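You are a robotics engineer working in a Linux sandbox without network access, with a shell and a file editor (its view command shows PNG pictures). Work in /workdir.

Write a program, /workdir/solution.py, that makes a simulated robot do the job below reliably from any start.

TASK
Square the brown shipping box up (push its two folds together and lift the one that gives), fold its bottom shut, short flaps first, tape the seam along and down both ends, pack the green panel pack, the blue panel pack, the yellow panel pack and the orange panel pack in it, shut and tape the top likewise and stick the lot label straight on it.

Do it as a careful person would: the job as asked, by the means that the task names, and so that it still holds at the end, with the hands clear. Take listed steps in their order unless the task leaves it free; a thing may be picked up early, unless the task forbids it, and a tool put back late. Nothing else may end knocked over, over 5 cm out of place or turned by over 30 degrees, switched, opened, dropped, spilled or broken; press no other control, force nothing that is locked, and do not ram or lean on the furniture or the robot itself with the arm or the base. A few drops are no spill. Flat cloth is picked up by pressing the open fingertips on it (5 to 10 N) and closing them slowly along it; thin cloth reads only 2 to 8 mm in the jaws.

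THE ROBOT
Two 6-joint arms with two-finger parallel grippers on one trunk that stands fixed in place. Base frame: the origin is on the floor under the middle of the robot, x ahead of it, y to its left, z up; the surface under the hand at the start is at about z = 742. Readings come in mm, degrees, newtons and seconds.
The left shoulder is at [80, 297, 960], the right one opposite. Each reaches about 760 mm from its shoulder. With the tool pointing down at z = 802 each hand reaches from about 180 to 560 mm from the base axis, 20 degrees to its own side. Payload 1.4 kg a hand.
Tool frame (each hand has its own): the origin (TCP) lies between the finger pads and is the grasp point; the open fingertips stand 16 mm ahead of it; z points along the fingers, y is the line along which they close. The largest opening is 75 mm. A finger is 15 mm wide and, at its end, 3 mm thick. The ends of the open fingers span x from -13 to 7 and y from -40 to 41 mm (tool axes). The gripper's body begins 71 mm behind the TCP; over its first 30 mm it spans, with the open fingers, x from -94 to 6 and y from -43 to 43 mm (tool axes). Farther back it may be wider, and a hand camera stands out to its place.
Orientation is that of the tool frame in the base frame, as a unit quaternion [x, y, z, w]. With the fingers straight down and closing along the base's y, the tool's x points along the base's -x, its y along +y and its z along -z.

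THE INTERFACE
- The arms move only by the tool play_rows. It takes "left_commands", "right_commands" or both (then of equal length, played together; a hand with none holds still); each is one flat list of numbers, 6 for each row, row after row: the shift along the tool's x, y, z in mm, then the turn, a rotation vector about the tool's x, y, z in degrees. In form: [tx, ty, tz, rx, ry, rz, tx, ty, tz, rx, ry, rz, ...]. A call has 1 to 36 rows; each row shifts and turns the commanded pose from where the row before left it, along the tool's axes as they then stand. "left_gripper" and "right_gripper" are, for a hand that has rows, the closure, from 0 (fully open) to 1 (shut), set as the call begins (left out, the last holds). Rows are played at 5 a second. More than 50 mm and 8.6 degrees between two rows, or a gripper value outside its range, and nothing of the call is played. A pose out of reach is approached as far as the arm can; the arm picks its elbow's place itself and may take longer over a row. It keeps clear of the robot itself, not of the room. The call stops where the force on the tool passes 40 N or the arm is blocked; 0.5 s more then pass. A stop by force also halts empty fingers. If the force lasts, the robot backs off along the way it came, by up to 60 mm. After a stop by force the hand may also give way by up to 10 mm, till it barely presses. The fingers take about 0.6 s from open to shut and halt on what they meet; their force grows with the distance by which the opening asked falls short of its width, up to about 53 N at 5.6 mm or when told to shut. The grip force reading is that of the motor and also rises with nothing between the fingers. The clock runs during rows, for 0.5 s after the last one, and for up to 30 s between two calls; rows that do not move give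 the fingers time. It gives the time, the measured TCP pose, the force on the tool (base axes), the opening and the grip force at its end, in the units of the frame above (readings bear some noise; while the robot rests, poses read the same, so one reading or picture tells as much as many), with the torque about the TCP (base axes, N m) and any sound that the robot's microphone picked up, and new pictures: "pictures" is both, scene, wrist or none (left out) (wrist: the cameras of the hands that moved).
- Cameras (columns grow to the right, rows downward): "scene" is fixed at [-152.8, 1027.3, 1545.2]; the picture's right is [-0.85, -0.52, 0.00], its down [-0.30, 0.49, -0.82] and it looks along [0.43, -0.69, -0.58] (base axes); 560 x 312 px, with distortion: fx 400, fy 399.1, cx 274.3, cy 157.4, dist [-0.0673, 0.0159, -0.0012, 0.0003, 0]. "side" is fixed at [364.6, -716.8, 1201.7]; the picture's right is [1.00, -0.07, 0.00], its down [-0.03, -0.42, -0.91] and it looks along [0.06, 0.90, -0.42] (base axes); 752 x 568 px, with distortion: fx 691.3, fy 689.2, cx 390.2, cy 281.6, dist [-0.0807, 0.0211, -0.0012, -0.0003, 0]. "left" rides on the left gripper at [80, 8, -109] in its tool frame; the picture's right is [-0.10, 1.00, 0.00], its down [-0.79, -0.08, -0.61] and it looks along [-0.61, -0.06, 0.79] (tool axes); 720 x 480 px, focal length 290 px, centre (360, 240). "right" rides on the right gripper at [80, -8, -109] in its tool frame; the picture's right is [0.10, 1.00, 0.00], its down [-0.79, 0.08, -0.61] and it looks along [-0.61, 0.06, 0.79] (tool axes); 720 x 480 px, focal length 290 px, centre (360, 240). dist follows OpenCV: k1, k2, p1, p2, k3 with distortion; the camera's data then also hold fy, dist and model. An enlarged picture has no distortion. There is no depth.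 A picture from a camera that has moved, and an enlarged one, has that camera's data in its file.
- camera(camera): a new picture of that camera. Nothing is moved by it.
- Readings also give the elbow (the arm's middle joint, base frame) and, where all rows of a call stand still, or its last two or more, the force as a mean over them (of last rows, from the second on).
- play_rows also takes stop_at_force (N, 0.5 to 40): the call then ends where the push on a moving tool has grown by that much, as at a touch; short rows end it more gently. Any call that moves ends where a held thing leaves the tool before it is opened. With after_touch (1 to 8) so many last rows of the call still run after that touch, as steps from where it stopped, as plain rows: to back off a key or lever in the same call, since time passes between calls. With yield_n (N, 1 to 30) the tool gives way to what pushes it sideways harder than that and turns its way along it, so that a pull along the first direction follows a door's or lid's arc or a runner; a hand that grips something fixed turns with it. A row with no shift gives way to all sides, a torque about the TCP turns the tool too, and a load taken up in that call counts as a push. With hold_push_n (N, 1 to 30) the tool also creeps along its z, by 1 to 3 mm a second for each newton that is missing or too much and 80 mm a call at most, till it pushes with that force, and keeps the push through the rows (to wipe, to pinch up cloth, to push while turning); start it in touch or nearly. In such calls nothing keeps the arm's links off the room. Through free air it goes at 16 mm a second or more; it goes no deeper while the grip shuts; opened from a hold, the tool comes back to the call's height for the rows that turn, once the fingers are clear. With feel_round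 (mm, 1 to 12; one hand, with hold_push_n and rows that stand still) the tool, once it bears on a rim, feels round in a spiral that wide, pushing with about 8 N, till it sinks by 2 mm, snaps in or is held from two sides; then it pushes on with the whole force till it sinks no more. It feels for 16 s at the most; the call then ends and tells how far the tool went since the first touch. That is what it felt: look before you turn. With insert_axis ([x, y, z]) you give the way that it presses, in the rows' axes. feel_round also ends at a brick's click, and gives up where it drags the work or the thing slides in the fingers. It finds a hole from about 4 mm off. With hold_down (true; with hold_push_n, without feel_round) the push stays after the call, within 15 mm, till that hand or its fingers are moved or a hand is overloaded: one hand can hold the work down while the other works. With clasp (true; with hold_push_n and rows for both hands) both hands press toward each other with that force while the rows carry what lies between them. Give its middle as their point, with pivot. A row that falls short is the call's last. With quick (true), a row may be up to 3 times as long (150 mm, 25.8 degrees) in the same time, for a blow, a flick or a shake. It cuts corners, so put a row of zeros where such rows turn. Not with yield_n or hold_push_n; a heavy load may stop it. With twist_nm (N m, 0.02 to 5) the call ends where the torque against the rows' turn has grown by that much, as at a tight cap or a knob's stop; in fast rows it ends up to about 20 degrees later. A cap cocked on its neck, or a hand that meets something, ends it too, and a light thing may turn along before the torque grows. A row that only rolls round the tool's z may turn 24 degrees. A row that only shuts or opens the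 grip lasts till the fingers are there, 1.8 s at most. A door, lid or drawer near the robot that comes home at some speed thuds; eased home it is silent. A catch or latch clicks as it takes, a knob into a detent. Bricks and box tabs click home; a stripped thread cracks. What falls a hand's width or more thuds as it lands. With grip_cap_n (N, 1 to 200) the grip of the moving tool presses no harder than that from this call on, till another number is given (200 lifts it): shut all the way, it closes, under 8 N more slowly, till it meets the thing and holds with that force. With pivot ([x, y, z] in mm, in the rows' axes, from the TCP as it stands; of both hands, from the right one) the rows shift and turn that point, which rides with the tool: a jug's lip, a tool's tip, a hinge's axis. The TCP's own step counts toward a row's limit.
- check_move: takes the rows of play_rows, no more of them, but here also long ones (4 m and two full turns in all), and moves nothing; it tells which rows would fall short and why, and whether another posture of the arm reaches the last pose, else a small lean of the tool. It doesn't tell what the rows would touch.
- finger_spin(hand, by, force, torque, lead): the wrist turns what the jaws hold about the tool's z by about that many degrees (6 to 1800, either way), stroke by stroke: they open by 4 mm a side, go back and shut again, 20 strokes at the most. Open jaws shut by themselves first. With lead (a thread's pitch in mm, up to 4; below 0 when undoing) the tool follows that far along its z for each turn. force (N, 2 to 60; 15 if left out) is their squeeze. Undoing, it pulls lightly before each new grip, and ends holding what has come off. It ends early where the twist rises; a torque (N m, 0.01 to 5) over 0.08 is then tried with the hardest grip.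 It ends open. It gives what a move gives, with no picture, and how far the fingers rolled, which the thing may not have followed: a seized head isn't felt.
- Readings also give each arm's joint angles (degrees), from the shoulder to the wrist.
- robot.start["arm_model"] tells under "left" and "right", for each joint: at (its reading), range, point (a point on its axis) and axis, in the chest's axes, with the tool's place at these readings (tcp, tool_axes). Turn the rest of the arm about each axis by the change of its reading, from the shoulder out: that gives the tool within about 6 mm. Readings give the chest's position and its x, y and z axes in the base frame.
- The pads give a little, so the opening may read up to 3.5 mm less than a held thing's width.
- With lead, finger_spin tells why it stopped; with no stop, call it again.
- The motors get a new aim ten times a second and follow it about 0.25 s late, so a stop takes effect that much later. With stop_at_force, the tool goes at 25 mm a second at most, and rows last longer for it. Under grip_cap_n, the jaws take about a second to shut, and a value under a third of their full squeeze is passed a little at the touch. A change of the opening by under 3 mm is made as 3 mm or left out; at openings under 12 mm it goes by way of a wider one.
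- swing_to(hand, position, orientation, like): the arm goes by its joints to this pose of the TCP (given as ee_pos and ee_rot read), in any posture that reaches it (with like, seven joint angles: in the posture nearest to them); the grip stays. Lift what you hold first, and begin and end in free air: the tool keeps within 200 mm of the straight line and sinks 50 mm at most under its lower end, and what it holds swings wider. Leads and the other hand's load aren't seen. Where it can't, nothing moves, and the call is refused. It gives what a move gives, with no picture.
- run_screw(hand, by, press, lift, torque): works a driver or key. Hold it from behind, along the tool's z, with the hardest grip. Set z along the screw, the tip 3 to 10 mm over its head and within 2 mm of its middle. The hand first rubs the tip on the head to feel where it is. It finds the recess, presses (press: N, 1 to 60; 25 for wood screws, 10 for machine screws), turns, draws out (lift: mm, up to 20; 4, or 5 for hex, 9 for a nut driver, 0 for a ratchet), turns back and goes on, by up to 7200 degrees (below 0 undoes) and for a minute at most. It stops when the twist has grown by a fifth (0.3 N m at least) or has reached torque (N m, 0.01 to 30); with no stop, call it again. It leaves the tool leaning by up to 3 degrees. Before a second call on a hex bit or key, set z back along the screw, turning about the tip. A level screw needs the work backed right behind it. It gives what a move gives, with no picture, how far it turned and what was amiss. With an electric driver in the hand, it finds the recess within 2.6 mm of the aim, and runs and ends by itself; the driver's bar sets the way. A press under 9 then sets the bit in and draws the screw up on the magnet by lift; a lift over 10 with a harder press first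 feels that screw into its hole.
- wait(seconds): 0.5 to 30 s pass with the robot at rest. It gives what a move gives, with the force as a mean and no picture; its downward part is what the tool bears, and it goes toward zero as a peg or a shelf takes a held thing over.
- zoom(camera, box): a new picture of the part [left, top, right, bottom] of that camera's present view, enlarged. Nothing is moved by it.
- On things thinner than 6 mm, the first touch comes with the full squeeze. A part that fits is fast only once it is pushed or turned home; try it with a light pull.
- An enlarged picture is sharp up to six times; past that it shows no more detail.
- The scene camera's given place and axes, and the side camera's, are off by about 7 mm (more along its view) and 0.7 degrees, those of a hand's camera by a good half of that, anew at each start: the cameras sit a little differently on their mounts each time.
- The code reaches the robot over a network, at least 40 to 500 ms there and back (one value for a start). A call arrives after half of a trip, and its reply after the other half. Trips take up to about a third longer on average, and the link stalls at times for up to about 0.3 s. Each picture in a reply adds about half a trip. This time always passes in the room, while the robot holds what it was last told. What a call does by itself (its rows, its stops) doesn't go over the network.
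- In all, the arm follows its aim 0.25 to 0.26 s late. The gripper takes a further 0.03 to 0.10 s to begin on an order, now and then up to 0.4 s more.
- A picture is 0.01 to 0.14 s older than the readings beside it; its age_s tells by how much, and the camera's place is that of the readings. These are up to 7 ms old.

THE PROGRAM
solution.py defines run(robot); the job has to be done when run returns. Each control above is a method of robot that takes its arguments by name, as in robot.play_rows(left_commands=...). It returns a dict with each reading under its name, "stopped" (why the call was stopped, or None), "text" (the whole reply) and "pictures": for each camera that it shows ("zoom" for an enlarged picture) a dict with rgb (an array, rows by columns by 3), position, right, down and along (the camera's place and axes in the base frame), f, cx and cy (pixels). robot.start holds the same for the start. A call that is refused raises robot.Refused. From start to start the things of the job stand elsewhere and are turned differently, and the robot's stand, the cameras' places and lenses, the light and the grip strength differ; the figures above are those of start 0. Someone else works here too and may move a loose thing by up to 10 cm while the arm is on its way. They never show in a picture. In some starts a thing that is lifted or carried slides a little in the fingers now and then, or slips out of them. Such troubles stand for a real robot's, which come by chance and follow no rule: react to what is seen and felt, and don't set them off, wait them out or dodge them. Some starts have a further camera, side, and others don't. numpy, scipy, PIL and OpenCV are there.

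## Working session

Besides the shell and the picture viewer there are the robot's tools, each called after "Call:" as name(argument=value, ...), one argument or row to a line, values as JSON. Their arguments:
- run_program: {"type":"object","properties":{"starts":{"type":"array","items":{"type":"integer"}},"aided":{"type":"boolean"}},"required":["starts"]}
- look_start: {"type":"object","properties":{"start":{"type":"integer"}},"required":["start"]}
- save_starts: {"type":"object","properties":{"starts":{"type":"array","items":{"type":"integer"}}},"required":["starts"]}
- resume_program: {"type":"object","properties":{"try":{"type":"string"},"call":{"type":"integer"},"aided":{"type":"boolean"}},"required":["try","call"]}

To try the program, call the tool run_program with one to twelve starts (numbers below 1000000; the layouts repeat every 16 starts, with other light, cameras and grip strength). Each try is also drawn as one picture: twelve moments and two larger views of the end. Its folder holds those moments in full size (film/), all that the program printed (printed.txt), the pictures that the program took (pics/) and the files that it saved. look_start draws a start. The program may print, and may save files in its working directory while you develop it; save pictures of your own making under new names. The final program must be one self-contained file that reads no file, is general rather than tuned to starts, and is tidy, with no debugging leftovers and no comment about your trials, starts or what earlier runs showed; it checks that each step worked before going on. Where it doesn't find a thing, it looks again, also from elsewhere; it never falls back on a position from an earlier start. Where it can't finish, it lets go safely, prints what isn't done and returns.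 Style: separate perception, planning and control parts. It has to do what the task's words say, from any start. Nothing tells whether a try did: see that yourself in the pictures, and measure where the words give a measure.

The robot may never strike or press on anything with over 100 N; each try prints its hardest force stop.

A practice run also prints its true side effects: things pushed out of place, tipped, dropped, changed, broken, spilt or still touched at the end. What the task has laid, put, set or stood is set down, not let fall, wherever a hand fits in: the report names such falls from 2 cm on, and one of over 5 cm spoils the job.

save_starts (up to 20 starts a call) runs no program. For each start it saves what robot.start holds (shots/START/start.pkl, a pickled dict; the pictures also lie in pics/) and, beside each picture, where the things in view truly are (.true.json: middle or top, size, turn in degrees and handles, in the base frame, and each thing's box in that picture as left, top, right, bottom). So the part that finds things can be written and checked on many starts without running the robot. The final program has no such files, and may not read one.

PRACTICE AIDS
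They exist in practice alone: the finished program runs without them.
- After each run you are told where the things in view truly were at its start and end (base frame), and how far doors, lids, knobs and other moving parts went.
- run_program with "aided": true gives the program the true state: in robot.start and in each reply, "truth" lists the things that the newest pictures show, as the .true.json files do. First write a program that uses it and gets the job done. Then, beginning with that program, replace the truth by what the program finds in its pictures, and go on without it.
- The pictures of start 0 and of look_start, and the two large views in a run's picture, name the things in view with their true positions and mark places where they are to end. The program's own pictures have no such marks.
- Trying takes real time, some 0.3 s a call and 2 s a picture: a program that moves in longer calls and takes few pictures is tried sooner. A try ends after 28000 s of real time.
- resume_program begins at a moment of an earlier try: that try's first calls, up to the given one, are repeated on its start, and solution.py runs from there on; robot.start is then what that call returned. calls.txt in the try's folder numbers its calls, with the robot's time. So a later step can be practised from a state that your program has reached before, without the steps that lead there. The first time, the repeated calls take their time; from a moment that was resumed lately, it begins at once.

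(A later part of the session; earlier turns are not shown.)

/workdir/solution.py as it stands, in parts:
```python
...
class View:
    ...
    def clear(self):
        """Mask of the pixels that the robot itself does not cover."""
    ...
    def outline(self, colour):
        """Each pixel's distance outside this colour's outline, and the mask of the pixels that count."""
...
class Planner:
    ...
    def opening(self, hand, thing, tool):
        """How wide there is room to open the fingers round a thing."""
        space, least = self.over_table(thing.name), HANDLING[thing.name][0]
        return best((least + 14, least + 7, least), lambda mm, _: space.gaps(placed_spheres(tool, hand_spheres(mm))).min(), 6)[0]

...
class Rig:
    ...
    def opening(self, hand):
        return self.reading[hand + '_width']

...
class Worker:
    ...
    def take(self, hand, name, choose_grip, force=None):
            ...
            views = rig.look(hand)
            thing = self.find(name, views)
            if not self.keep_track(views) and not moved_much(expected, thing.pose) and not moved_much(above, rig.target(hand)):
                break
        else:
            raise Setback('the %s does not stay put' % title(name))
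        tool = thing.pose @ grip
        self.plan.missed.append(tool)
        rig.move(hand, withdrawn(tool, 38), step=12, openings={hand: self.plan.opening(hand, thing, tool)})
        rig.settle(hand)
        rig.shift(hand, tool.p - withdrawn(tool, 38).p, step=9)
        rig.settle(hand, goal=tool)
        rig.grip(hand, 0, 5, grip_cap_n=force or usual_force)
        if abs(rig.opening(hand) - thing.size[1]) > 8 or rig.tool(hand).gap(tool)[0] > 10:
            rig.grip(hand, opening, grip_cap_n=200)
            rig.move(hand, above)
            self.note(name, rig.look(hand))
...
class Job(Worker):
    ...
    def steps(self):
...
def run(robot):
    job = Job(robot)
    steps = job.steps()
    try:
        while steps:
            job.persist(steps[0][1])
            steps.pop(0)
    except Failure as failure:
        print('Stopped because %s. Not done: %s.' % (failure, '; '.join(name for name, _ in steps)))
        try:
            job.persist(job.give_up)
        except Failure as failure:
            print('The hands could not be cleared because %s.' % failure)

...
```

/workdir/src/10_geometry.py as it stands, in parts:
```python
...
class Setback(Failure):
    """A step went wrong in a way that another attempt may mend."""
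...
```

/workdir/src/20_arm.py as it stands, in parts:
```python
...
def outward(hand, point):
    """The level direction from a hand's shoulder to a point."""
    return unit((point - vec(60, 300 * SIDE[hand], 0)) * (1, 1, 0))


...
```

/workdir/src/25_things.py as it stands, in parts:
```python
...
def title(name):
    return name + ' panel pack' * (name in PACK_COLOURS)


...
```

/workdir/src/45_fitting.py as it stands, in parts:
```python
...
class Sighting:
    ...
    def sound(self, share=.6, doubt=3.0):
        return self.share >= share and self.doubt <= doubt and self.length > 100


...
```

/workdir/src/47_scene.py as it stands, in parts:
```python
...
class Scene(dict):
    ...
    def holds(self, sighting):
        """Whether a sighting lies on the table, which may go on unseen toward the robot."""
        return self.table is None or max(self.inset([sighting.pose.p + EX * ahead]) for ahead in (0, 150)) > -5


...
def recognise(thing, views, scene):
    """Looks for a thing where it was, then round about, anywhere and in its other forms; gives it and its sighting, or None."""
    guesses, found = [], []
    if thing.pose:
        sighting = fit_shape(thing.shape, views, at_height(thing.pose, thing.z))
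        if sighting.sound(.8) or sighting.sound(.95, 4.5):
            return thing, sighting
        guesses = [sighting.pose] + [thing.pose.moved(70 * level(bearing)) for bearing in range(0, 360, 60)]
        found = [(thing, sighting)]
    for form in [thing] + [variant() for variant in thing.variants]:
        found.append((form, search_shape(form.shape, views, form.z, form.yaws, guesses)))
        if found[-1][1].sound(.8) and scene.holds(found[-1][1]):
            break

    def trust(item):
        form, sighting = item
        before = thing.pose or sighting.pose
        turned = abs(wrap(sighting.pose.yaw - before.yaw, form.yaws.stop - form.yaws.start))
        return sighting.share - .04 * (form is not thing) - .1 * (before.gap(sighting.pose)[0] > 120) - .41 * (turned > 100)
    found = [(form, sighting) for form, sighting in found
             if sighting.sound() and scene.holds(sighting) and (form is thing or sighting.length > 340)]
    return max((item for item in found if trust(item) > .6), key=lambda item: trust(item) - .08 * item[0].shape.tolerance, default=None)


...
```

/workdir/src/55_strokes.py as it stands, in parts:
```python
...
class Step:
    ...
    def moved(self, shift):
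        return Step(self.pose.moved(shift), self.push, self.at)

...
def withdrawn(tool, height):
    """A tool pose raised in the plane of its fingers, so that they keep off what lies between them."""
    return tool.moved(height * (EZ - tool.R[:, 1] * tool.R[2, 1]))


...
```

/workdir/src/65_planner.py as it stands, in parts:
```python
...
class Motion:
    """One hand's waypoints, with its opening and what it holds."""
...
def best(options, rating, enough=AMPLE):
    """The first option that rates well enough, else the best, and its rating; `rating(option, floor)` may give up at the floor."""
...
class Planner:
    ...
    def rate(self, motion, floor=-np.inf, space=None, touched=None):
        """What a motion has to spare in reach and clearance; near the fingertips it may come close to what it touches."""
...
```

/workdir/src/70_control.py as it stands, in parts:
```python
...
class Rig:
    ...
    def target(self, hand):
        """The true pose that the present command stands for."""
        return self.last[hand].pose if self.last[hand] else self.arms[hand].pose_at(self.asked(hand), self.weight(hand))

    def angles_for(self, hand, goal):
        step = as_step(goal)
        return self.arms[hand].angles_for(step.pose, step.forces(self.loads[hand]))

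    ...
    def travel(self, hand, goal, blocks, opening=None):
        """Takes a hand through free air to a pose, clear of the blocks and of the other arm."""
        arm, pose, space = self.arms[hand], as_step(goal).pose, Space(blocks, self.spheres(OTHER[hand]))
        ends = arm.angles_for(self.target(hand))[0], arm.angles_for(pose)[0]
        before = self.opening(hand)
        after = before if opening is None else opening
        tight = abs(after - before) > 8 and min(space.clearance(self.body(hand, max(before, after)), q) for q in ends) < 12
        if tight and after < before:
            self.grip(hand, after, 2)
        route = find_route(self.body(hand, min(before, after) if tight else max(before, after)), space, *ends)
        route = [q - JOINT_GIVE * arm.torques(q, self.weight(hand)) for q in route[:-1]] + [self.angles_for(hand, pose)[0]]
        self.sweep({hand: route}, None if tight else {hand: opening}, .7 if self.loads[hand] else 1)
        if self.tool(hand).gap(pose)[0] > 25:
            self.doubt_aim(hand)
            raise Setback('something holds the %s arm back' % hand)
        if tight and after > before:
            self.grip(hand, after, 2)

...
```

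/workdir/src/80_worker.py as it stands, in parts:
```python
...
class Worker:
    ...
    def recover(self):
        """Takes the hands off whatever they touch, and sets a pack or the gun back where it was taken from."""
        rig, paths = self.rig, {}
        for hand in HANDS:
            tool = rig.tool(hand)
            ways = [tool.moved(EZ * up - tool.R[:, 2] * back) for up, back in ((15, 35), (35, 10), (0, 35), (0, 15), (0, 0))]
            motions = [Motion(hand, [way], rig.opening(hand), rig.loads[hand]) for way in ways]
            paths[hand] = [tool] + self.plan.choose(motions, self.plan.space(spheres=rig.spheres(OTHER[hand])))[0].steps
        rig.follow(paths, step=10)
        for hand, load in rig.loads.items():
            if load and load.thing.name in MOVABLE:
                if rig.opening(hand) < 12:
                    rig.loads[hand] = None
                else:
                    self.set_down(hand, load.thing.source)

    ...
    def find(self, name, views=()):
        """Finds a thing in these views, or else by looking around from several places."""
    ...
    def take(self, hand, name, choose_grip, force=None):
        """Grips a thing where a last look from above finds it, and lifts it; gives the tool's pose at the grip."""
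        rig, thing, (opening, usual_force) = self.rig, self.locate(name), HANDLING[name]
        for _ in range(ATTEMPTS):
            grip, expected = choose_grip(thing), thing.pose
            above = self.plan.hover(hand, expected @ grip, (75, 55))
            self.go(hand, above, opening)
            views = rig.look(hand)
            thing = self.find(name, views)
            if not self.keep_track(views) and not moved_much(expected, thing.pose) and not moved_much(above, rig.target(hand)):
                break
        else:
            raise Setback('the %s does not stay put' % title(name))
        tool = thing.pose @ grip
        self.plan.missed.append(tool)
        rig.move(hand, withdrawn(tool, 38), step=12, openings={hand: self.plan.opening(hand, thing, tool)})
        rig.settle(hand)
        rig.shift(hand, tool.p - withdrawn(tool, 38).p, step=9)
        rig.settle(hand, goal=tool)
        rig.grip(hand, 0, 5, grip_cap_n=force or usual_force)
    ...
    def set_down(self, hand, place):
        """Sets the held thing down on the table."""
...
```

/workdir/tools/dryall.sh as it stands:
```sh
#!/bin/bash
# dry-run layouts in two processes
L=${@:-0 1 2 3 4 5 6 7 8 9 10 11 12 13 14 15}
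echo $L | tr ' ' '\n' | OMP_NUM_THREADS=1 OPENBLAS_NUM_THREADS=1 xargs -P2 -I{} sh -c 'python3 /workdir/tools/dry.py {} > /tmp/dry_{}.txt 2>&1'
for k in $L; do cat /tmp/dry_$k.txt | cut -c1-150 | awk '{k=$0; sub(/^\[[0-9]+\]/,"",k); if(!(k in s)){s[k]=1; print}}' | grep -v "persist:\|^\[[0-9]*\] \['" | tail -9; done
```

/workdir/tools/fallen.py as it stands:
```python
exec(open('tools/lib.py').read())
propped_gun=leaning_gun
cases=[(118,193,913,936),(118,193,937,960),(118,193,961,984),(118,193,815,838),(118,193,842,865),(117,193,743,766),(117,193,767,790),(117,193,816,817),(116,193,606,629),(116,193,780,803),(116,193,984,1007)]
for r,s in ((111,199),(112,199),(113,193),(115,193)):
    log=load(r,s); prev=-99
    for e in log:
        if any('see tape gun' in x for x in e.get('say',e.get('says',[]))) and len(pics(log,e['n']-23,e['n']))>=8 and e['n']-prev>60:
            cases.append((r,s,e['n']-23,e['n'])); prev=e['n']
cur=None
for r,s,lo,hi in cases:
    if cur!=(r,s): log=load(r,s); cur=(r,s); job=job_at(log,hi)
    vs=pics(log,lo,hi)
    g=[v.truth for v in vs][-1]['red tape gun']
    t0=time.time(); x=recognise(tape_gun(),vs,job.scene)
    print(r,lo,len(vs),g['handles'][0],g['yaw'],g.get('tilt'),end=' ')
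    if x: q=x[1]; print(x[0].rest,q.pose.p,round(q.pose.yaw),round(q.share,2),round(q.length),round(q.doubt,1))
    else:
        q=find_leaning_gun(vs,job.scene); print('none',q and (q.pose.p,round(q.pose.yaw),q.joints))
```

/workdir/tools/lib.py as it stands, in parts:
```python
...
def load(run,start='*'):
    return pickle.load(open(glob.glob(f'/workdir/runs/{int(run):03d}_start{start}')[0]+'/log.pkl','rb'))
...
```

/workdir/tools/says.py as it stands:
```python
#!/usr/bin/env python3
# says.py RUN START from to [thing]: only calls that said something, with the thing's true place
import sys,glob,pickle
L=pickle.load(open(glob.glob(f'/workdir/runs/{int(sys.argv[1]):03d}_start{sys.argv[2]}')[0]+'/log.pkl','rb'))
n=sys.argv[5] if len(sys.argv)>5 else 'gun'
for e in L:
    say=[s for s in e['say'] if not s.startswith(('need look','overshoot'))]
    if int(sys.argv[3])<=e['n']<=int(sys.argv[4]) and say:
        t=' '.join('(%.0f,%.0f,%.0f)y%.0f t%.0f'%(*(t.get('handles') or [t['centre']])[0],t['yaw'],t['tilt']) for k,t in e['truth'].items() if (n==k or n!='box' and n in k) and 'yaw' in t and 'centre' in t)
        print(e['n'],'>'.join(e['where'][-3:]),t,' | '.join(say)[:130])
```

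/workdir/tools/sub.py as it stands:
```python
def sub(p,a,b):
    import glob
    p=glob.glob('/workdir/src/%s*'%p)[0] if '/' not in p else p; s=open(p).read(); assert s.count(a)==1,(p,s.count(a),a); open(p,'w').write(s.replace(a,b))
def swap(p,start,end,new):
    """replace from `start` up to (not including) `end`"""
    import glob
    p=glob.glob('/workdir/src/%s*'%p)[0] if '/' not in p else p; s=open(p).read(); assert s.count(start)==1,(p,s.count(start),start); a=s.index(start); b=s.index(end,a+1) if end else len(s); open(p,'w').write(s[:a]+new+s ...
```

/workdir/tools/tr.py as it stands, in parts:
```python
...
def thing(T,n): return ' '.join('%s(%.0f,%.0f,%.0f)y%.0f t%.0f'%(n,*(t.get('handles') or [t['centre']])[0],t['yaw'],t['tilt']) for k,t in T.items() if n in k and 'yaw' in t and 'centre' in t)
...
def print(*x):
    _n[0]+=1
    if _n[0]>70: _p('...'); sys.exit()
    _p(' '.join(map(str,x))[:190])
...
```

```bash
cd /workdir && cat src/20_arm.py | sed -n 20,109p; grep -n "def hover" -A8 src/65_planner.py; grep -n "def rate" -A22 src/65_planner.py; grep -n "def carry_grip" -A14 src/65_planner.py; grep -n "def gripping" -A10 src/65_planner.py; grep -n "^def find_route" -A45 src/60_clearance.py
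```

```text
class Arm:
    """One arm: its nominal kinematics, and how far the real one departs from its readings."""

    def __init__(self, hand):
        self.hand, s = hand, SIDE[hand]
        self.side = s
        self.points = np.array([[60, 300 * s, 919.1], [80, 300 * s, 960], [80, 300 * s, 1224], [20, 300 * s, 1469],
                                [-19.5, 300 * s, 1543.1], [20, 264.8 * s, 1543.1]])
        self.axes = np.array([[0, 0, -s], [0, 1, 0], [0, 1, 0], [0, 1, 0], [-s, 0, 0], [0, 1, 0]], float)
        self.zero_tool = Pose((64, 133.8 * s, 1543.1), axes((0, -s, 0), EX))
        self.errors = np.zeros(15)      # joint offsets (6), base shift (3), camera shift (3), camera turn (3)
        self.grey = vec(55, 55, 55)     # how its camera shows its own grey gripper

    def chain(self, q):
        """Nominal tool pose, and a point on and the direction of each joint's axis."""
        R, t, points, directions = np.eye(3), np.zeros(3), [], []
        for point, axis, angle in zip(self.points, self.axes, q):
            points.append(R @ point + t)
            directions.append(R @ axis)
            R = R @ from_rotvec(axis * angle)
            t = points[-1] - R @ point
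        return Pose(t, R) @ self.zero_tool, np.array(points), np.array(directions)

    def forward(self, q):
        return self.chain(q)[0]

    def command(self, q):
        """The pose to ask for so as to get these angles, as far as the joints go."""
        return self.forward(np.clip(q, *JOINT_RANGE.T))

    def inverse(self, pose):
        """Nominal joint angles (elbow up) and the arm's spare length; below 0 is out of reach."""
        s = self.side
        wrist = pose.p - HAND_OFFSET * pose.R[:, 0] - HAND_LENGTH * pose.R[:, 2] - vec(60, 300 * s, 960)
        azimuth = heading(wrist)
        x, _, z = (turn(EZ, -azimuth) @ pose.R).T
        pitch = np.degrees(np.arctan2(z[0], z[2]))
        pitch += 360 * (pitch < -70)
        out = np.hypot(wrist[0], wrist[1]) - 20 - WRIST_LINK * sind(pitch)
        up = wrist[2] - WRIST_LINK * cosd(pitch)
        span = np.hypot(out, up)
        bend = np.arccos(np.clip((span ** 2 - UPPER_ARM ** 2 - FOREARM ** 2) / (2 * UPPER_ARM * FOREARM), -1, 1))
        shoulder = np.degrees(np.arctan2(out, up) - np.arctan2(FOREARM * np.sin(bend), UPPER_ARM + FOREARM * np.cos(bend)))
        elbow = np.degrees(bend + np.arctan2(60, 245))
        x0 = vec(cosd(pitch), 0, -sind(pitch))
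        q = vec(-s * azimuth, shoulder, elbow, pitch - shoulder - elbow, np.degrees(np.arccos(np.clip(-s * z[1], -1, 1))),
                -s * np.degrees(np.arctan2(np.cross(x0, x) @ z, x0 @ x)))
        return q, UPPER_ARM + FOREARM - span

    def bend(self, q):
        """True minus read joint angles: offsets, and flex and play under the arm's own weight."""
        tool, points, directions = self.chain(q)
        wrist = tool @ (-HAND_OFFSET, 0, -HAND_LENGTH)
        centres = np.array([points[0], (points[1] + points[2]) / 2, (points[2] + points[3]) / 2, (points[3] + wrist) / 2,
                            wrist, tool @ (-36, 0, -91)])
        weights = vec(0, 12.2, 8.3, 4.5, 3.4, 4.9)
        lever = np.cumsum((weights[:, None] * centres)[::-1], 0)[::-1] - np.cumsum(weights[::-1])[::-1, None] * points
        torque = (lever[:, 0] * directions[:, 1] - lever[:, 1] * directions[:, 0]) / 1000
        return self.errors[:6] + JOINT_FLEX * torque + JOINT_PLAY * np.tanh(torque / .03)

    def torques(self, q, forces):
        """Joint torques from outside forces, each given as (point in the tool frame, force)."""
        tool, points, directions = self.chain(q)
        return sum(((np.cross(tool @ at - points, force) * directions).sum(1) / 1000 for at, force in forces), np.zeros(6))

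    def correction(self, q, torques=0):
        """The motion that takes anything read on the hand at these angles to its true place."""
        return self.forward(q + self.bend(q) + JOINT_FLEX * torques).moved(self.errors[6:9]) @ self.forward(q).inv()

    def mount(self):
        nominal = CAMERA_MOUNT[self.hand]
        return Pose(nominal.p + self.errors[9:12], from_rotvec(self.errors[12:15]) @ nominal.R)

    def angles_for(self, pose, forces=()):
        """The angles to ask for so that the tool truly has this pose under these forces, and their margin to the limits."""
        true, spare = self.inverse(pose.moved(-self.errors[6:9]))
        q = true - self.bend(true)
        if forces:
            q = q - (JOINT_FLEX + JOINT_GIVE) * self.torques(true, forces)
        return q, min((q - JOINT_RANGE[:, 0]).min(), (JOINT_RANGE[:, 1] - q).min(), spare / 2)

    def pose_at(self, q, forces=()):
        """Where the tool truly comes to rest when these angles are asked for."""
        true = q
        for _ in range(3):
            true = q + self.bend(true) + (JOINT_FLEX + JOINT_GIVE) * self.torques(true, forces)
        return self.forward(true).moved(self.errors[6:9])


234:    def hover(self, hand, tool, heights):
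235-        """A pose above this one, at the first of these heights that is well in reach."""
236-        return best((withdrawn(tool, height) for height in heights), lambda pose, _: self.rate(Motion(hand, [pose])))[0]
237-
238-    def carry_grip(self, gun, *places):
239-        """The most upright grip that takes the gun from where it lies to these places, and its rating."""
240-        def rating(grip, floor):
241-            ratings = [self.gripping(gun, pose, 'right', squared(grip), floor) for pose in places]
242-            return min(self.gripping(gun, gun.pose, 'right', grip, floor), 10 if grip.R[1, 2] == 0 else -3, *ratings)
69:    def rate(self, motion, floor=-np.inf, space=None, touched=None):
70-        """What a motion has to spare in reach and clearance; near the fingertips it may come close to what it touches."""
71-        score = AMPLE
72-        for step in motion.steps:
73-            score = min(score, 3 * self.arms[motion.hand].angles_for(step.pose, step.forces(motion.load))[1])
74-            if score <= floor:
75-                return score
76-        for step, surface in zip(motion.steps, touched or itertools.repeat(None)) if space else ():
77-            spheres = self.spheres(motion, step)
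78-            gaps = space.arm_gaps(spheres)
79-            if surface:
80-                from_tip = np.linalg.norm(spheres[:, :3] - step.pose @ step.at, axis=1)
81-                gaps = np.minimum(gaps, surface.gaps(spheres) + np.maximum(0, 25 - .3 * from_tip))
82-            score = min(score, gaps.min())
83-            if score <= floor:
84-                break
85-        return score
86-
87-    def choose(self, motions, space, touched=None):
88-        return best(motions, partial(self.rate, space=space, touched=touched))
89-
90-    def over_table(self, *without):
91-        """The obstacles for a hand that works right down at the table top."""
238:    def carry_grip(self, gun, *places):
239-        """The most upright grip that takes the gun from where it lies to these places, and its rating."""
240-        def rating(grip, floor):
241-            ratings = [self.gripping(gun, pose, 'right', squared(grip), floor) for pose in places]
242-            return min(self.gripping(gun, gun.pose, 'right', grip, floor), 10 if grip.R[1, 2] == 0 else -3, *ratings)
243-        return best(gun_grips(gun), rating, 10)
244-
245-    def fetching_grip(self, gun):
246-        """A slanting grip on a gun that lies far out or leans on something, and its rating."""
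247-        space = Space(self.scene.blocks(gun.name) + gun.blocks()[2:])
248-
249-        def rating(grip, floor):
250-            return self.rate(Motion('right', [gun.pose @ grip, withdrawn(gun.pose @ grip, 55)], GUN_OPENING), floor, space)
251-        return best((grip.moved((-back, 0, 6)) for back in (0, 30) for grip in gun_grips(gun, (0, .3, .55), (0, .47, .8))), rating, 3)
252-
224:    def gripping(self, thing, pose, hand, grip, floor=-np.inf):
225-        """The rating of a grip on a thing that lies at this pose."""
226-        tool, lift = pose @ grip, GUN_LIFT if grip is WORK_GRIP else 55 * (grip.p[2] < 55)
227-        return self.rate(Motion(hand, [tool, withdrawn(tool, lift)], HANDLING[thing.name][0]), floor, self.over_table(thing.name))
228-
229-    def opening(self, hand, thing, tool):
230-        """How wide there is room to open the fingers round a thing."""
231-        space, least = self.over_table(thing.name), HANDLING[thing.name][0]
232-        return best((least + 14, least + 7, least), lambda mm, _: space.gaps(placed_spheres(tool, hand_spheres(mm))).min(), 6)[0]
233-
234-    def hover(self, hand, tool, heights):
72:def find_route(body, space, start, goal):
73-    """Joint angles to pass, in straight joint moves, so as to get from start to goal with as wide a berth as there is."""
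74-    for margin, widening in ((22, .25), (15, .08), (8, 0)):
75-        route = search_route(body, space, start, goal, margin, widening)
76-        if route:
77-            return route
78-    raise Setback('there is no free way for the %s arm' % body.arm.hand)
79-
80-
81-def search_route(body, space, start, goal, margin, widening):
82-    """Grows routes from both ends, whose clearance widens with the distance from them up to a margin; None if they never meet."""
83-    ends = [(s[:, :3], space.arm_gaps(s) - 2) for s in (body.spheres(start), body.spheres(goal))]
84-    weights = vec(7, 7, 6, 4, 3, 2)       # rough mm per degree
85-
86-    def free(q):
87-        spheres = body.spheres(q)
88-        needs = [gaps + widening * np.linalg.norm(spheres[:, :3] - centres, axis=1) for centres, gaps in ends]
89-        return (space.arm_gaps(spheres) >= np.minimum(np.minimum(*needs), margin)).all()
90-
91-    def passable(a, b):
92-        count = int(np.linalg.norm((b - a) * weights) / 14) + 1
93-        order = np.argsort(np.arange(count) * .618 % 1)[::-1]
94-        return all(free(a + (b - a) * (k + .5) / count) for k in order)
95-
96-    def shortened(route):
97-        if len(route) < 3:
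98-            return route
99-        skip = next(k for k in range(len(route) - 1, 0, -1) if k == 1 or passable(route[0], route[k]))
100-        return route[:1] + shortened(route[skip:])
101-
102-    if passable(start, goal):
103-        return [goal]
104-    random = np.random.default_rng(0)
105-    trees = [[[start]], [[goal]]]
106-    for attempt in range(1500):
107-        grown, other = trees[attempt % 2], trees[1 - attempt % 2]
108-        spread = vec(15, 20, 20, 25, 25, 25) * random.uniform(.2, 1 + attempt / 200)
109-        aim = start + (goal - start) * random.random() + spread * random.normal(size=6)
110-        if attempt % 50 < 2:
111-            aim = body.arm.angles_for(body.arm.pose_at(grown[0][0]).moved(EZ * 90))[0]
112-        aim = np.clip(aim, *(JOINT_RANGE + (4, -4)).T)
113-        branch = min(grown, key=lambda b: np.linalg.norm((b[-1] - aim) * weights))
114-        new = branch[-1] + (aim - branch[-1]) / max(1, np.linalg.norm((aim - branch[-1]) * weights) / random.uniform(40, 200))
115-        if not (free(new) and passable(branch[-1], new)):
116-            continue
117-        grown.append(branch + [new])
```

```bash
cd /workdir && sed -n 12,30p src/65_planner.py; cat > /tmp/e.py <<'E'
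exec(open('tools/sub.py').read())
sub('47','if found[-1][1].sound(.8) and scene.holds(found[-1][1]):','if found[-1][1].sound(.62 + .06 * form.shape.tolerance) and scene.holds(found[-1][1]):')
sub('80','''            grip, expected = choose_grip(thing), thing.pose
''','''            grip, expected, rest = choose_grip(thing), thing.pose, thing.rest
''')
sub('80','''            thing = self.find(name, views)
            if not self.keep''','''            thing = self.find(name, views)
            if thing.rest != rest:
                raise Setback('the %s is %s' % (title(name), thing.rest))
            if not self.keep''')
sub('80','self.set_down(hand, load.thing.source)','self.set_down(hand, self.plan.way_back(hand, load))')
sub('65','''    def carry_grip(''','''    def way_back(self, hand, load):
        """The place that a held thing was taken from, or a nearer one if it cannot be set down there."""
        source = load.thing.source
        return best((source.moved(-outward(hand, source.p) * nearer) for nearer in (0, 30, 60, 90)),
                    lambda place, _: self.rate(Motion(hand, [place @ load.grip, withdrawn(place @ load.grip, 55)])), -10)[0]

    def carry_grip(''')
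sub('70','''        ends = arm.angles_for(self.target(hand))[0], arm.angles_for(pose)[0]
''','''        if arm.angles_for(pose)[1] < -8:
            raise Setback('a place is out of the %s arm\\'s reach' % hand)
        ends = arm.angles_for(self.target(hand))[0], arm.angles_for(pose)[0]
''')
E
python3 /tmp/e.py; sed -i 's/^cases=\[/cases=[(119,212,547,570),/' tools/fallen.py && python3 tools/fallen.py | awk '{print $1,$2,$8,$9}' | tr '\n' ';'; python3 tools/says.py 119 215 440 864 gun | grep -i "Trying\|see tape gun" | cut -c1-190 | head -30; ./build.py 119_212:545 first=12
```

```text
class Motion:
    """One hand's waypoints, with its opening and what it holds."""

    def __init__(self, hand, steps, opening=0, load=None):
        self.hand, self.steps, self.opening, self.load = hand, [as_step(step) for step in steps], opening, load


def best(options, rating, enough=AMPLE):
    """The first option that rates well enough, else the best, and its rating; `rating(option, floor)` may give up at the floor."""
    choice, top = None, -np.inf
    for option in options:
        score = rating(option, top)
        if score > top:
            choice, top = option, score
        if top >= enough:
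            break
    return choice, top


119 547 90 standing;118 913 90 standing;118 937 90 standing;118 961 90 standing;118 815 90 standing;118 842 1 flat;117 743 90 standing;117 767 90 standing;117 816 90 none;116 606 175 overturned;116 780 175 overturned;116 984 176 overturned;111 693 2 flat;111 824 0 flat;112 693 2 flat;112 756 133 none;113 488 0 flat;113 554 90 standing;115 530 90 standing;115 604 175 overturned;115 685 176 overturned;115 746 175 overturned;115 827 176 overturned;115 903 174 overturned;115 1004 175 overturned;447 put_in>go>travel (317,-578,769)y28 t0 PRINT Trying again: a move was stopped in row 4 (right hand): the held thing left the tool.
624 tape>take_gun_to_work>take (317,-578,769)y28 t0 see tape gun [ 315.1 -578.1  769.6] 27.8 [] share 0.98 doubt 1.35
641 lay_tape>go>travel (676,-407,768)y131 t2 PRINT Trying again: a move was stopped in row 19 (right hand): the held thing left the tool.
671 locate>find>look_around (675,-403,771)y132 t0 see tape gun [ 675.9 -403.5  769.4] 132.0 [] share 0.85 doubt 0.6 | need grip the tape gun -3.0
674 turn_gun>lift_gun>take (675,-403,771)y132 t0 see tape gun [ 677.1 -404.3  769.4] 131.6 [] share 0.88 doubt 1.17
694 turn_gun>set_down>let_lie (517,-426,771)y75 t0 see tape gun [ 514.9 -431.5  769.2] 75.0 [] share 0.83 doubt 1.63
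697 tape>take_gun_to_work>take (517,-426,771)y75 t0 see tape gun [ 515.  -428.5  769.8] 74.8 [] share 0.97 doubt 1.28
707 tape>take_gun_to_work>take (519,-433,771)y71 t0 PRINT Trying again: a move was stopped in row 8 (right hand): the held thing left the tool.
737 locate>find>look_around (519,-433,771)y71 t0 see tape gun [ 520.1 -432.8  769.7] 70.9 [] share 0.82 doubt 0.6
740 tape>take_gun_to_work>take (519,-433,771)y71 t0 see tape gun [ 517.6 -434.1  769.8] 70.8 [] share 0.98 doubt 1.28
786 tape>set_down>let_lie (522,-435,771)y70 t0 see tape gun [ 519.8 -436.1  769.9] 69.9 [] share 1.0 doubt 1.25
796 return_gun>lift_gun>take (522,-435,771)y70 t0 see tape gun [ 520.4 -435.3  769.8] 69.7 [] share 0.96 doubt 1.46
817 return_gun>set_down>let_lie (338,-560,769)y-22 t0 see tape gun [ 336.3 -559.4  769.6] -22.3 [] share 0.96 doubt 1.03 | STEP 13 lay the lot label on
resume 119_start212 call 545 step 11
```

Call:
resume_program(
  try="119_start212",
  call=545,
  aided=true,
)

```text
start 212: the program ran to its end; ended at 1581 s after 229 calls; force stops 0; side effects: none; picture: runs/120_start212/film.png
truly, at the start (base frame, mm): brown shipping box middle [442.0, -61.0, 744.0], turned -100.0 degrees; green panel pack middle [276.0, 236.0, 760.0], turned 158.0 degrees; brown shipping box inside top [398.0, -53.0, 820.0], turned -100.0 degrees; blue panel pack middle [307.0, 132.0, 761.0], turned 107.0 degrees; yellow panel pack middle [411.0, -356.0, 761.0], turned -177.0 degrees; orange panel pack middle [556.0, -378.0, 761.0], turned -34.0 degrees; lot label middle [433.0, 298.0, 815.0], turned -97.0 degrees; brown shipping box back bottom flap middle [328.0, -193.0, 753.0], turned to 0.0 degrees (shut 90.0, open 0.0); brown shipping box back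 wall middle [416.0, -209.0, 753.0], turned to 178.0 degrees (shut 90.0, open 0.0); brown shipping box right bottom flap middle [326.0, -228.0, 746.0], turned to -0.0 degrees (shut 90.0, open 0.0); brown shipping box right wall middle [409.0, -244.0, 746.0], turned to 2.0 degrees (shut 90.0, open 0.0); brown shipping box front bottom flap middle [354.0, -46.0, 744.0], turned to 0.0 degrees (shut 90.0, open 0.0); brown shipping box back top flap middle [503.0, -224.0, 753.0], turned to 0.0 degrees (shut 90.0, open 0.0); brown shipping box left bottom flap middle [365.0, -12.0, 750.0], turned to 0.0 degrees (shut 90.0, open 0.0); brown shipping box right top flap middle [493.0, -258.0, 746.0], turned to -0.0 degrees (shut 90.0, open 0.0); brown shipping box left wall middle [448.0, -27.0, 750.0], turned to 2.0 degrees (shut 90.0, open 0.0)
truly, at the end (base frame, mm): brown shipping box middle [432.0, 3.0, 794.0], turned -48.0 degrees; green panel pack middle [396.0, -24.0, 768.0], turned 133.0 degrees; brown shipping box inside top [375.0, -48.0, 750.0], turned -48.0 degrees; blue panel pack middle [354.0, -68.0, 769.0], turned 132.0 degrees; yellow panel pack middle [390.0, -18.0, 808.0], turned -48.0 degrees; orange panel pack middle [342.0, -57.0, 809.0], turned 132.0 degrees; lot label middle [406.0, -32.0, 847.0], turned -139.0 degrees; label feeder middle [471.0, 294.0, 777.0], turned -97.0 degrees; brown shipping box back top flap middle [350.0, -78.0, 845.0], turned to 90.2 degrees (shut 90.0, open 0.0); brown shipping box back wall middle [322.0, -104.0, 794.0], turned to 92.6 degrees (shut 90.0, open 0.0); brown shipping box right top flap middle [425.0, -107.0, 839.0], turned to 93.2 degrees (shut 90.0, open 0.0); brown shipping box right wall middle [451.0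, -134.0, 794.0], turned to 87.4 degrees (shut 90.0, open 0.0); brown shipping box left wall middle [303.0, 33.0, 794.0], turned to 87.4 degrees (shut 90.0, open 0.0); brown shipping box left top flap middle [329.0, 6.0, 841.0], turned to 89.9 degrees (shut 90.0, open 0.0); brown shipping box back bottom flap middle [350.0, -78.0, 744.0], turned to 90.0 degrees (shut 90.0, open 0.0); brown shipping box front top flap middle [404.0, -22.0, 845.0], turned to 90.0 degrees (shut 90.0, open 0.0)
truly, parts that move: brown shipping box back bottom flap turns from 90 (shut) to 0 (open) degrees: 0 at the start, 0 to 90.2 on the way, 90 at the end; brown shipping box back wall turns from 90 (shut) to 0 (open) degrees: 178 at the start, 45 to 178 on the way, 92.6 at the end; brown shipping box right bottom flap turns from 90 (shut) to 0 (open) degrees: -0 at the start, -0 to 170 on the way, 89.7 at the end; brown shipping box right wall turns from 90 (shut) to 0 (open) degrees: 2 at the start, 2 to 135 on the way, 87.4 at the end; brown shipping box front bottom flap turns from 90 (shut) to 0 (open) degrees: 0 at the start, 0 to 90.4 on the way, 90 at the end; brown shipping box back top flap turns from 90 (shut) to 0 (open) degrees: 0 at the start, -1.6 to 90.4 on the way, 90.2 at the end; brown shipping box left bottom flap turns from 90 (shut) to 0 (open) degrees: 0 at the start, 0 to 170.2 on the way, 89.7 at the end; brown shipping box right top flap turns from 90 (shut) to 0 (open) degrees: -0 at the start, -0.8 to 169.6 on the way, 93.2 at the end
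[613] Trying again: a move was stopped in row 10 (right hand): the held thing left the tool.
[774] reached step 16 t 1581.1
```

```bash
cd /workdir; ./build.py final && wc solution.py && python3 - <<'E'
import ast,re,collections
s=open('/workdir/solution.py').read(); t=ast.parse(s)
names=collections.Counter(re.findall(r'[A-Za-z_]\w*',s))
for n in ast.walk(t):
    if isinstance(n,(ast.FunctionDef,ast.ClassDef)) and names[n.name]<2: print('unused def',n.name)
for n in t.body:
    if isinstance(n,ast.Assign):
        for x in ast.walk(n.targets[0]):
            if isinstance(x,ast.Name) and names[x.id]<2: print('unused const',x.id)
    if isinstance(n,(ast.Import,ast.ImportFrom)):
        for a in n.names:
            if names[a.asname or a.name]<2: print('unused import',a.name)
for f in ast.walk(t):
    if isinstance(f,ast.FunctionDef):
        loads={x.id for x in ast.walk(f) if isinstance(x,ast.Name) and isinstance(x.ctx,ast.Load)}
        for a in f.args.args:
            if a.arg not in loads and a.arg not in('self','cls','_'): print('unused arg',f.name,a.arg)
        for x in ast.walk(f):
            if isinstance(x,ast.Name) and isinstance(x.ctx,ast.Store) and x.id not in loads and x.id!='_': print('unused var',f.name,x.id)
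print(max(map(len,s.split('\n'))), [w for w in ('truth','pickle','open(','trial','debug','start 0','run ') if w in s])
E
head -40 solution.py; grep -n "print(" solution.py; grep -n "run \|open(" solution.py | head; grep -n "^# [A-Z]" solution.py | cut -c1-110
```

```text
  2775  17655 146159 solution.py
unused def __matmul__
unused var likely_poses score
unused var likely_poses score
unused arg opening hand
159 ['run ']
import itertools
import re
from functools import cached_property, lru_cache, partial

import cv2
import numpy as np
from scipy.ndimage import map_coordinates
from scipy.spatial.distance import cdist
from scipy.spatial.transform import Rotation

# ======================================================================================
# Geometry (mm and degrees, base frame)
# ======================================================================================

EX, EY, EZ = np.eye(3)
HANDS = ('left', 'right')
SIDE = {'left': 1, 'right': -1}
OTHER = {'left': 'right', 'right': 'left'}
TABLE_Z = 740.0
MAT_Z = 742.0


class Failure(Exception):
    """A step cannot be completed."""


class Setback(Failure):
    """A step went wrong in a way that another attempt may mend."""


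def vec(*values):
    return np.array(values, float)


def unit(v):
    v = np.asarray(v, float)
    return v / np.linalg.norm(v)


def cosd(a):
1502:def footprint(pose, size, centre=(0, 0, 0)):
1631:        lying = footprint(goal, *sleeve().bulk[0])
1638:        room = [self.swept(motions + rolls), footprint(tube, *sleeve(90).bulk[0])]
1640:            passed = np.vstack([footprint(flat.blend(goal, part), *sleeve().bulk[0]) for part in (.35, .7, 1)])
1662:            lying = footprint(goal, *sleeve(90).bulk[0])
2032:                print('Trying again: %s.' % setback)
2771:        print('Stopped because %s. Not done: %s.' % (failure, '; '.join(name for name, _ in steps)))
2775:            print('The hands could not be cleared because %s.' % failure)
2617:            raise Setback('the tape does not run all along the seam and down both ends')
12:# Geometry (mm and degrees, base frame)
133:# Arm kinematics
242:# The things of the job
245:# The flat or lying box has its frame on the mat under the middle of the lower long wall, the standing box
392:# Perception: pictures
500:# Perception: calibrating the arms from their own pictures
692:# Perception: fitting shapes to coloured outlines
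822:# Perception: the table and what lies on it
991:# Planning: where the fingers go for each piece of work
1334:# Planning: clearance and free routes
1458:# Planning: choosing places, grips and attitudes
1819:# Control: moving the hands
2009:# Control: looking, picking up and setting down
2210:# Control: the job
```

```bash
cd /workdir && head -3 src/10_geometry.py; grep -n "final" -A4 build.py | head -20; cat > /tmp/e.py <<'E'
exec(open('tools/sub.py').read())
s=open('src/10_geometry.py').read()
if not s.startswith('"""'):
    open('src/10_geometry.py','w').write('''"""Erects a shipping box, tapes its bottom, packs four panel packs in it, tapes its top and labels it.

Perception calibrates the arms from the hand cameras' pictures and fits each thing's shape to its coloured outline.
Planning lays out the fingers' strokes and chooses places, grips and routes that are in reach and clear.
Control plays these with the soft joints' give allowed for, checks each step, and tries again after a setback.
"""

'''+s)
sub('65','def opening(self, hand, thing, tool):','def opening(self, thing, tool):')
sub('80','self.plan.opening(hand, thing, tool)','self.plan.opening(thing, tool)')
sub('90','''            steps.pop(0)
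    except Failure as failure:
''','''            steps.pop(0)
        print('The box is packed, taped and labelled.')
    except Exception as failure:        # whatever the cause, the hands must let go
''')
sub('90','''        except Failure as failure:
            print('The hands''','''        except Exception as failure:
            print('The hands''')
E
python3 /tmp/e.py; grep -n "\.opening(hand, \|plan.opening" src/*.py; ./build.py && tools/dryall.sh 0 5 11 12 >/dev/null 2>&1; for k in 0 5 11 12; do tail -1 /tmp/dry_$k.txt | cut -c1-100; done; ./build.py final; head -8 solution.py; tail -18 solution.py; cp solution.py final_v1.py
```

```text
import itertools
import re
from functools import cached_property, lru_cache, partial
2:# build.py final | [RUN_START:CALL | RUN_START@STEP ...] [first=N] [last=N] [extra files]
3-import sys,glob,pickle,os
4-src=''.join(open(f).read() for f in sorted(glob.glob('/workdir/src/*.py')))
5-out=os.environ.get('OUT','/workdir/solution.py')
6:if sys.argv[1:]!=['final']:
7-    opt=dict(first=None,last=99); R=None; extra=''
8-    for a in sys.argv[1:]:
9-        if '=' in a: opt[a.split('=')[0]]=int(a.split('=')[1])
10-        elif a.endswith('.py'): extra+=open(a).read()
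src/80_worker.py:155:        rig.move(hand, withdrawn(tool, 38), step=12, openings={hand: self.plan.opening(thing, tool)})
   cpu 32
   cpu 25
   cpu 24
   cpu 23
"""Erects a shipping box, tapes its bottom, packs four panel packs in it, tapes its top and labels it.

Perception calibrates the arms from the hand cameras' pictures and fits each thing's shape to its coloured outline.
Planning lays out the fingers' strokes and chooses places, grips and routes that are in reach and clear.
Control plays these with the soft joints' give allowed for, checks each step, and tries again after a setback.
"""

import itertools
            self.release('left', LABEL_OPENING)
        self.finish()


def run(robot):
    job = Job(robot)
    steps = job.steps()
    try:
        while steps:
            job.persist(steps[0][1])
            steps.pop(0)
        print('The box is packed, taped and labelled.')
    except Exception as failure:        # whatever the cause, the hands must let go
        print('Stopped because %s. Not done: %s.' % (failure, '; '.join(name for name, _ in steps)))
        try:
            job.persist(job.give_up)
        except Exception as failure:
            print('The hands could not be cleared because %s.' % failure)
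```

```bash
cd /workdir && grep -c "reached step 16" /tmp/dry_{0,5,11,12}.txt
```

```text
/tmp/dry_0.txt:1
/tmp/dry_5.txt:1
/tmp/dry_11.txt:1
/tmp/dry_12.txt:1
```

Call:
run_program(
  starts=[216,217,218,219,220,221,222,223,224,225,226,227],
)

```text
start 216: the program ran to its end; ended at 1285 s after 552 calls; force stops 0; side effects: none; picture: runs/121_start216/film.png
truly, at the start (base frame, mm): brown shipping box middle [437.0, -46.0, 744.0], turned -99.0 degrees; green panel pack middle [256.0, 231.0, 760.0], turned 21.0 degrees; brown shipping box inside top [393.0, -38.0, 820.0], turned -99.0 degrees; blue panel pack middle [530.0, 169.0, 760.0], turned -93.0 degrees; yellow panel pack middle [273.0, -317.0, 761.0], turned 0.0 degrees; orange panel pack middle [404.0, -338.0, 760.0], turned 6.0 degrees; lot label middle [460.0, 295.0, 815.0], turned -57.0 degrees; brown shipping box left bottom flap middle [359.0, 3.0, 750.0], turned to 0.0 degrees (shut 90.0, open 0.0); brown shipping box back bottom flap middle [325.0, -179.0, 753.0], turned to 0.0 degrees (shut 90.0, open 0.0); brown shipping box front bottom flap middle [349.0, -31.0, 744.0], turned to 0.0 degrees (shut 90.0, open 0.0); brown shipping box right bottom flap middle [324.0, -215.0, 746.0], turned to -0.0 degrees (shut 90.0, open 0.0); brown shipping box left wall middle [443.0, -11.0, 750.0], turned to 2.0 degrees (shut 90.0, open 0.0); brown shipping box back wall middle [413.0, -194.0, 753.0], turned to 178.0 degrees (shut 90.0, open 0.0); label feeder middle [492.0, 315.0, 777.0], turned -57.0 degrees; brown shipping box back top flap middle [501.0, -208.0, 753.0], turned to 0.0 degrees (shut 90.0, open 0.0); brown shipping box left top flap middle [527.0, -24.0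, 750.0], turned to 0.0 degrees (shut 90.0, open 0.0)
truly, at the end (base frame, mm): brown shipping box middle [436.0, 14.0, 794.0], turned -50.0 degrees; green panel pack middle [400.0, -12.0, 767.0], turned -50.0 degrees; brown shipping box inside top [378.0, -35.0, 750.0], turned -50.0 degrees; blue panel pack middle [353.0, -53.0, 768.0], turned -51.0 degrees; yellow panel pack middle [392.0, -9.0, 808.0], turned 131.0 degrees; orange panel pack middle [346.0, -49.0, 808.0], turned 131.0 degrees; lot label middle [408.0, -12.0, 847.0], turned -140.0 degrees; red tape gun middle [332.0, -479.0, 769.0], turned -16.0 degrees; label feeder middle [492.0, 315.0, 777.0], turned -57.0 degrees; brown shipping box back top flap middle [352.0, -65.0, 845.0], turned to 90.2 degrees (shut 90.0, open 0.0); brown shipping box back wall middle [323.0, -90.0, 794.0], turned to 92.6 degrees (shut 90.0, open 0.0); brown shipping box right top flap middle [426.0, -95.0, 839.0], turned to 92.7 degrees (shut 90.0, open 0.0); brown shipping box right wall middle [452.0, -123.0, 794.0], turned to 87.4 degrees (shut 90.0, open 0.0); brown shipping box left wall middle [308.0, 48.0, 794.0], turned to 87.4 degrees (shut 90.0, open 0.0); brown shipping box left top flap middle [333.0, 20.0, 841.0], turned to 89.9 degrees (shut 90.0, open 0.0); brown shipping box back bottom flap middle [352.0, -65.0, 744.0], turned to 90.0 degrees (shut 90.0, open 0.0)
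truly, parts that move: brown shipping box left bottom flap turns from 90 (shut) to 0 (open) degrees: 0 at the start, 0 to 169.1 on the way, 89.7 at the end; brown shipping box back bottom flap turns from 90 (shut) to 0 (open) degrees: 0 at the start, 0 to 90.4 on the way, 90 at the end; brown shipping box front bottom flap turns from 90 (shut) to 0 (open) degrees: 0 at the start, 0 to 90.4 on the way, 90 at the end; brown shipping box right bottom flap turns from 90 (shut) to 0 (open) degrees: -0 at the start, -0 to 169.3 on the way, 89.7 at the end; brown shipping box left wall turns from 90 (shut) to 0 (open) degrees: 2 at the start, 2 to 135 on the way, 87.4 at the end; brown shipping box back wall turns from 90 (shut) to 0 (open) degrees: 178 at the start, 45 to 178 on the way, 92.6 at the end; brown shipping box back top flap turns from 90 (shut) to 0 (open) degrees: 0 at the start, -0.7 to 90.4 on the way, 90.2 at the end; brown shipping box left top flap turns from 90 (shut) to 0 (open) degrees: 0 at the start, -2.3 to 98.3 on the way, 89.9 at the end
Trying again: the grip on the green panel pack missed.
The box is packed, taped and labelled.

start 217: the program ran to its end; ended at 1337 s after 540 calls; force stops 0; side effects: none; picture: runs/121_start217/film.png
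truly, at the start (base frame, mm): brown shipping box middle [378.0, 112.0, 744.0], turned -79.0 degrees; green panel pack middle [377.0, 298.0, 760.0], turned 1.0 degrees; brown shipping box inside top [334.0, 104.0, 820.0], turned -79.0 degrees; blue panel pack middle [230.0, 365.0, 760.0], turned -111.0 degrees; yellow panel pack middle [317.0, -217.0, 761.0], turned 102.0 degrees; orange panel pack middle [486.0, -202.0, 761.0], turned 139.0 degrees; lot label middle [366.0, 445.0, 815.0], turned -122.0 degrees; brown shipping box back bottom flap middle [318.0, -51.0, 753.0], turned to 0.0 degrees (shut 90.0, open 0.0); brown shipping box right bottom flap middle [328.0, -85.0, 746.0], turned to -0.0 degrees (shut 90.0, open 0.0); brown shipping box back wall middle [405.0, -35.0, 753.0], turned to 178.0 degrees (shut 90.0, open 0.0); brown shipping box left bottom flap middle [288.0, 131.0, 750.0], turned to 0.0 degrees (shut 90.0, open 0.0); brown shipping box right wall middle [412.0, -70.0, 746.0], turned to 2.0 degrees (shut 90.0, open 0.0); brown shipping box left wall middle [371.0, 147.0, 750.0], turned to 2.0 degrees (shut 90.0, open 0.0); brown shipping box front bottom flap middle [290.0, 96.0, 744.0], turned to 0.0 degrees (shut 90.0, open 0.0); label feeder middle [398.0, 425.0, 777.0], turned -122.0 degrees; brown shipping box left top flap middle [455.0, 162.0, 750.0], turned to 0.0 degrees (shut 90.0, open 0.0)
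truly, at the end (base frame, mm): brown shipping box middle [469.0, 52.0, 794.0], turned -49.0 degrees; green panel pack middle [433.0, 24.0, 769.0], turned -50.0 degrees; brown shipping box inside top [411.0, 2.0, 750.0], turned -49.0 degrees; yellow panel pack middle [427.0, 35.0, 809.0], turned -50.0 degrees; orange panel pack middle [379.0, -6.0, 809.0], turned -50.0 degrees; lot label middle [442.0, 26.0, 847.0], turned -139.0 degrees; label feeder middle [398.0, 425.0, 777.0], turned -122.0 degrees; red tape gun middle [465.0, -361.0, 769.0], turned 1.0 degrees; brown shipping box left wall middle [339.0, 84.0, 794.0], turned to 87.4 degrees (shut 90.0, open 0.0); brown shipping box left top flap middle [366.0, 56.0, 841.0], turned to 89.9 degrees (shut 90.0, open 0.0); brown shipping box back wall middle [357.0, -53.0, 794.0], turned to 92.6 degrees (shut 90.0, open 0.0); brown shipping box back top flap middle [386.0, -28.0, 845.0], turned to 90.2 degrees (shut 90.0, open 0.0); brown shipping box right top flap middle [460.0, -57.0, 839.0], turned to 93.2 degrees (shut 90.0, open 0.0); brown shipping box front top flap middle [440.0, 27.0, 845.0], turned to 90.3 degrees (shut 90.0, open 0.0); brown shipping box left bottom flap middle [366.0, 56.0, 747.0], turned to 89.7 degrees (shut 90.0, open 0.0); brown shipping box right wall middle [486.0, -85.0, 794.0], turned to 87.4 degrees (shut 90.0, open 0.0)
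truly, parts that move: brown shipping box back bottom flap turns from 90 (shut) to 0 (open) degrees: 0 at the start, 0 to 90.3 on the way, 90 at the end; brown shipping box right bottom flap turns from 90 (shut) to 0 (open) degrees: -0 at the start, -0 to 169.9 on the way, 89.7 at the end; brown shipping box back wall turns from 90 (shut) to 0 (open) degrees: 178 at the start, 45 to 178 on the way, 92.6 at the end; brown shipping box left bottom flap turns from 90 (shut) to 0 (open) degrees: 0 at the start, 0 to 170 on the way, 89.7 at the end; brown shipping box right wall turns from 90 (shut) to 0 (open) degrees: 2 at the start, 2 to 135 on the way, 87.4 at the end; brown shipping box left wall turns from 90 (shut) to 0 (open) degrees: 2 at the start, 2 to 135 on the way, 87.4 at the end; brown shipping box front bottom flap turns from 90 (shut) to 0 (open) degrees: 0 at the start, 0 to 90.4 on the way, 90 at the end; brown shipping box left top flap turns from 90 (shut) to 0 (open) degrees: 0 at the start, -1.5 to 98.4 on the way, 89.9 at the end
The box is packed, taped and labelled.

start 218: the program ran to its end; ended at 1262 s after 568 calls; force stops 0; side effects: none; picture: runs/121_start218/film.png
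truly, at the start (base frame, mm): green panel pack middle [336.0, 258.0, 761.0], turned 88.0 degrees; brown shipping box inside top [442.0, 83.0, 820.0], turned -81.0 degrees; blue panel pack middle [649.0, 292.0, 760.0], turned 0.0 degrees; yellow panel pack middle [384.0, -229.0, 761.0], turned -80.0 degrees; orange panel pack middle [565.0, -235.0, 760.0], turned 22.0 degrees; lot label middle [537.0, 397.0, 815.0], turned -48.0 degrees; brown shipping box back bottom flap middle [421.0, -71.0, 753.0], turned to 0.0 degrees (shut 90.0, open 0.0); brown shipping box right bottom flap middle [430.0, -106.0, 746.0], turned to -0.0 degrees (shut 90.0, open 0.0); brown shipping box front bottom flap middle [398.0, 77.0, 744.0], turned to 0.0 degrees (shut 90.0, open 0.0); brown shipping box left bottom flap middle [396.0, 112.0, 750.0], turned to 0.0 degrees (shut 90.0, open 0.0); brown shipping box back wall middle [509.0, -58.0, 753.0], turned to 178.0 degrees (shut 90.0, open 0.0); brown shipping box right wall middle [514.0, -93.0, 746.0], turned to 2.0 degrees (shut 90.0, open 0.0); brown shipping box left wall middle [480.0, 125.0, 750.0], turned to 2.0 degrees (shut 90.0, open 0.0); brown shipping box back top flap middle [596.0, -44.0, 753.0], turned to 0.0 degrees (shut 90.0, open 0.0); brown shipping box left top flap middle [564.0, 138.0, 750.0], turned to 0.0 degrees (shut 90.0, open 0.0); brown shipping box front top flap middle [573.0, 104.0, 744.0], turned to 0.0 degrees (shut 90.0, open 0.0)
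truly, at the end (base frame, mm): brown shipping box middle [481.0, 41.0, 794.0], turned -51.0 degrees; green panel pack middle [443.0, 12.0, 769.0], turned 129.0 degrees; brown shipping box inside top [422.0, -8.0, 750.0], turned -51.0 degrees; blue panel pack middle [395.0, -28.0, 769.0], turned 128.0 degrees; yellow panel pack middle [438.0, 22.0, 809.0], turned -51.0 degrees; orange panel pack middle [388.0, -19.0, 809.0], turned 129.0 degrees; lot label middle [452.0, 11.0, 847.0], turned -141.0 degrees; brown shipping box left wall middle [353.0, 77.0, 794.0], turned to 87.4 degrees (shut 90.0, open 0.0); brown shipping box left top flap middle [378.0, 48.0, 841.0], turned to 89.9 degrees (shut 90.0, open 0.0); brown shipping box back wall middle [366.0, -61.0, 794.0], turned to 92.6 degrees (shut 90.0, open 0.0); red tape gun middle [520.0, -373.0, 769.0], turned 11.0 degrees; brown shipping box back top flap middle [396.0, -37.0, 845.0], turned to 90.2 degrees (shut 90.0, open 0.0); brown shipping box right top flap middle [469.0, -68.0, 840.0], turned to 92.4 degrees (shut 90.0, open 0.0); label feeder middle [565.0, 422.0, 777.0], turned -48.0 degrees; brown shipping box right wall middle [494.0, -97.0, 794.0], turned to 87.4 degrees (shut 90.0, open 0.0); brown shipping box left bottom flap middle [378.0, 48.0, 747.0], turned to 89.7 degrees (shut 90.0, open 0.0)
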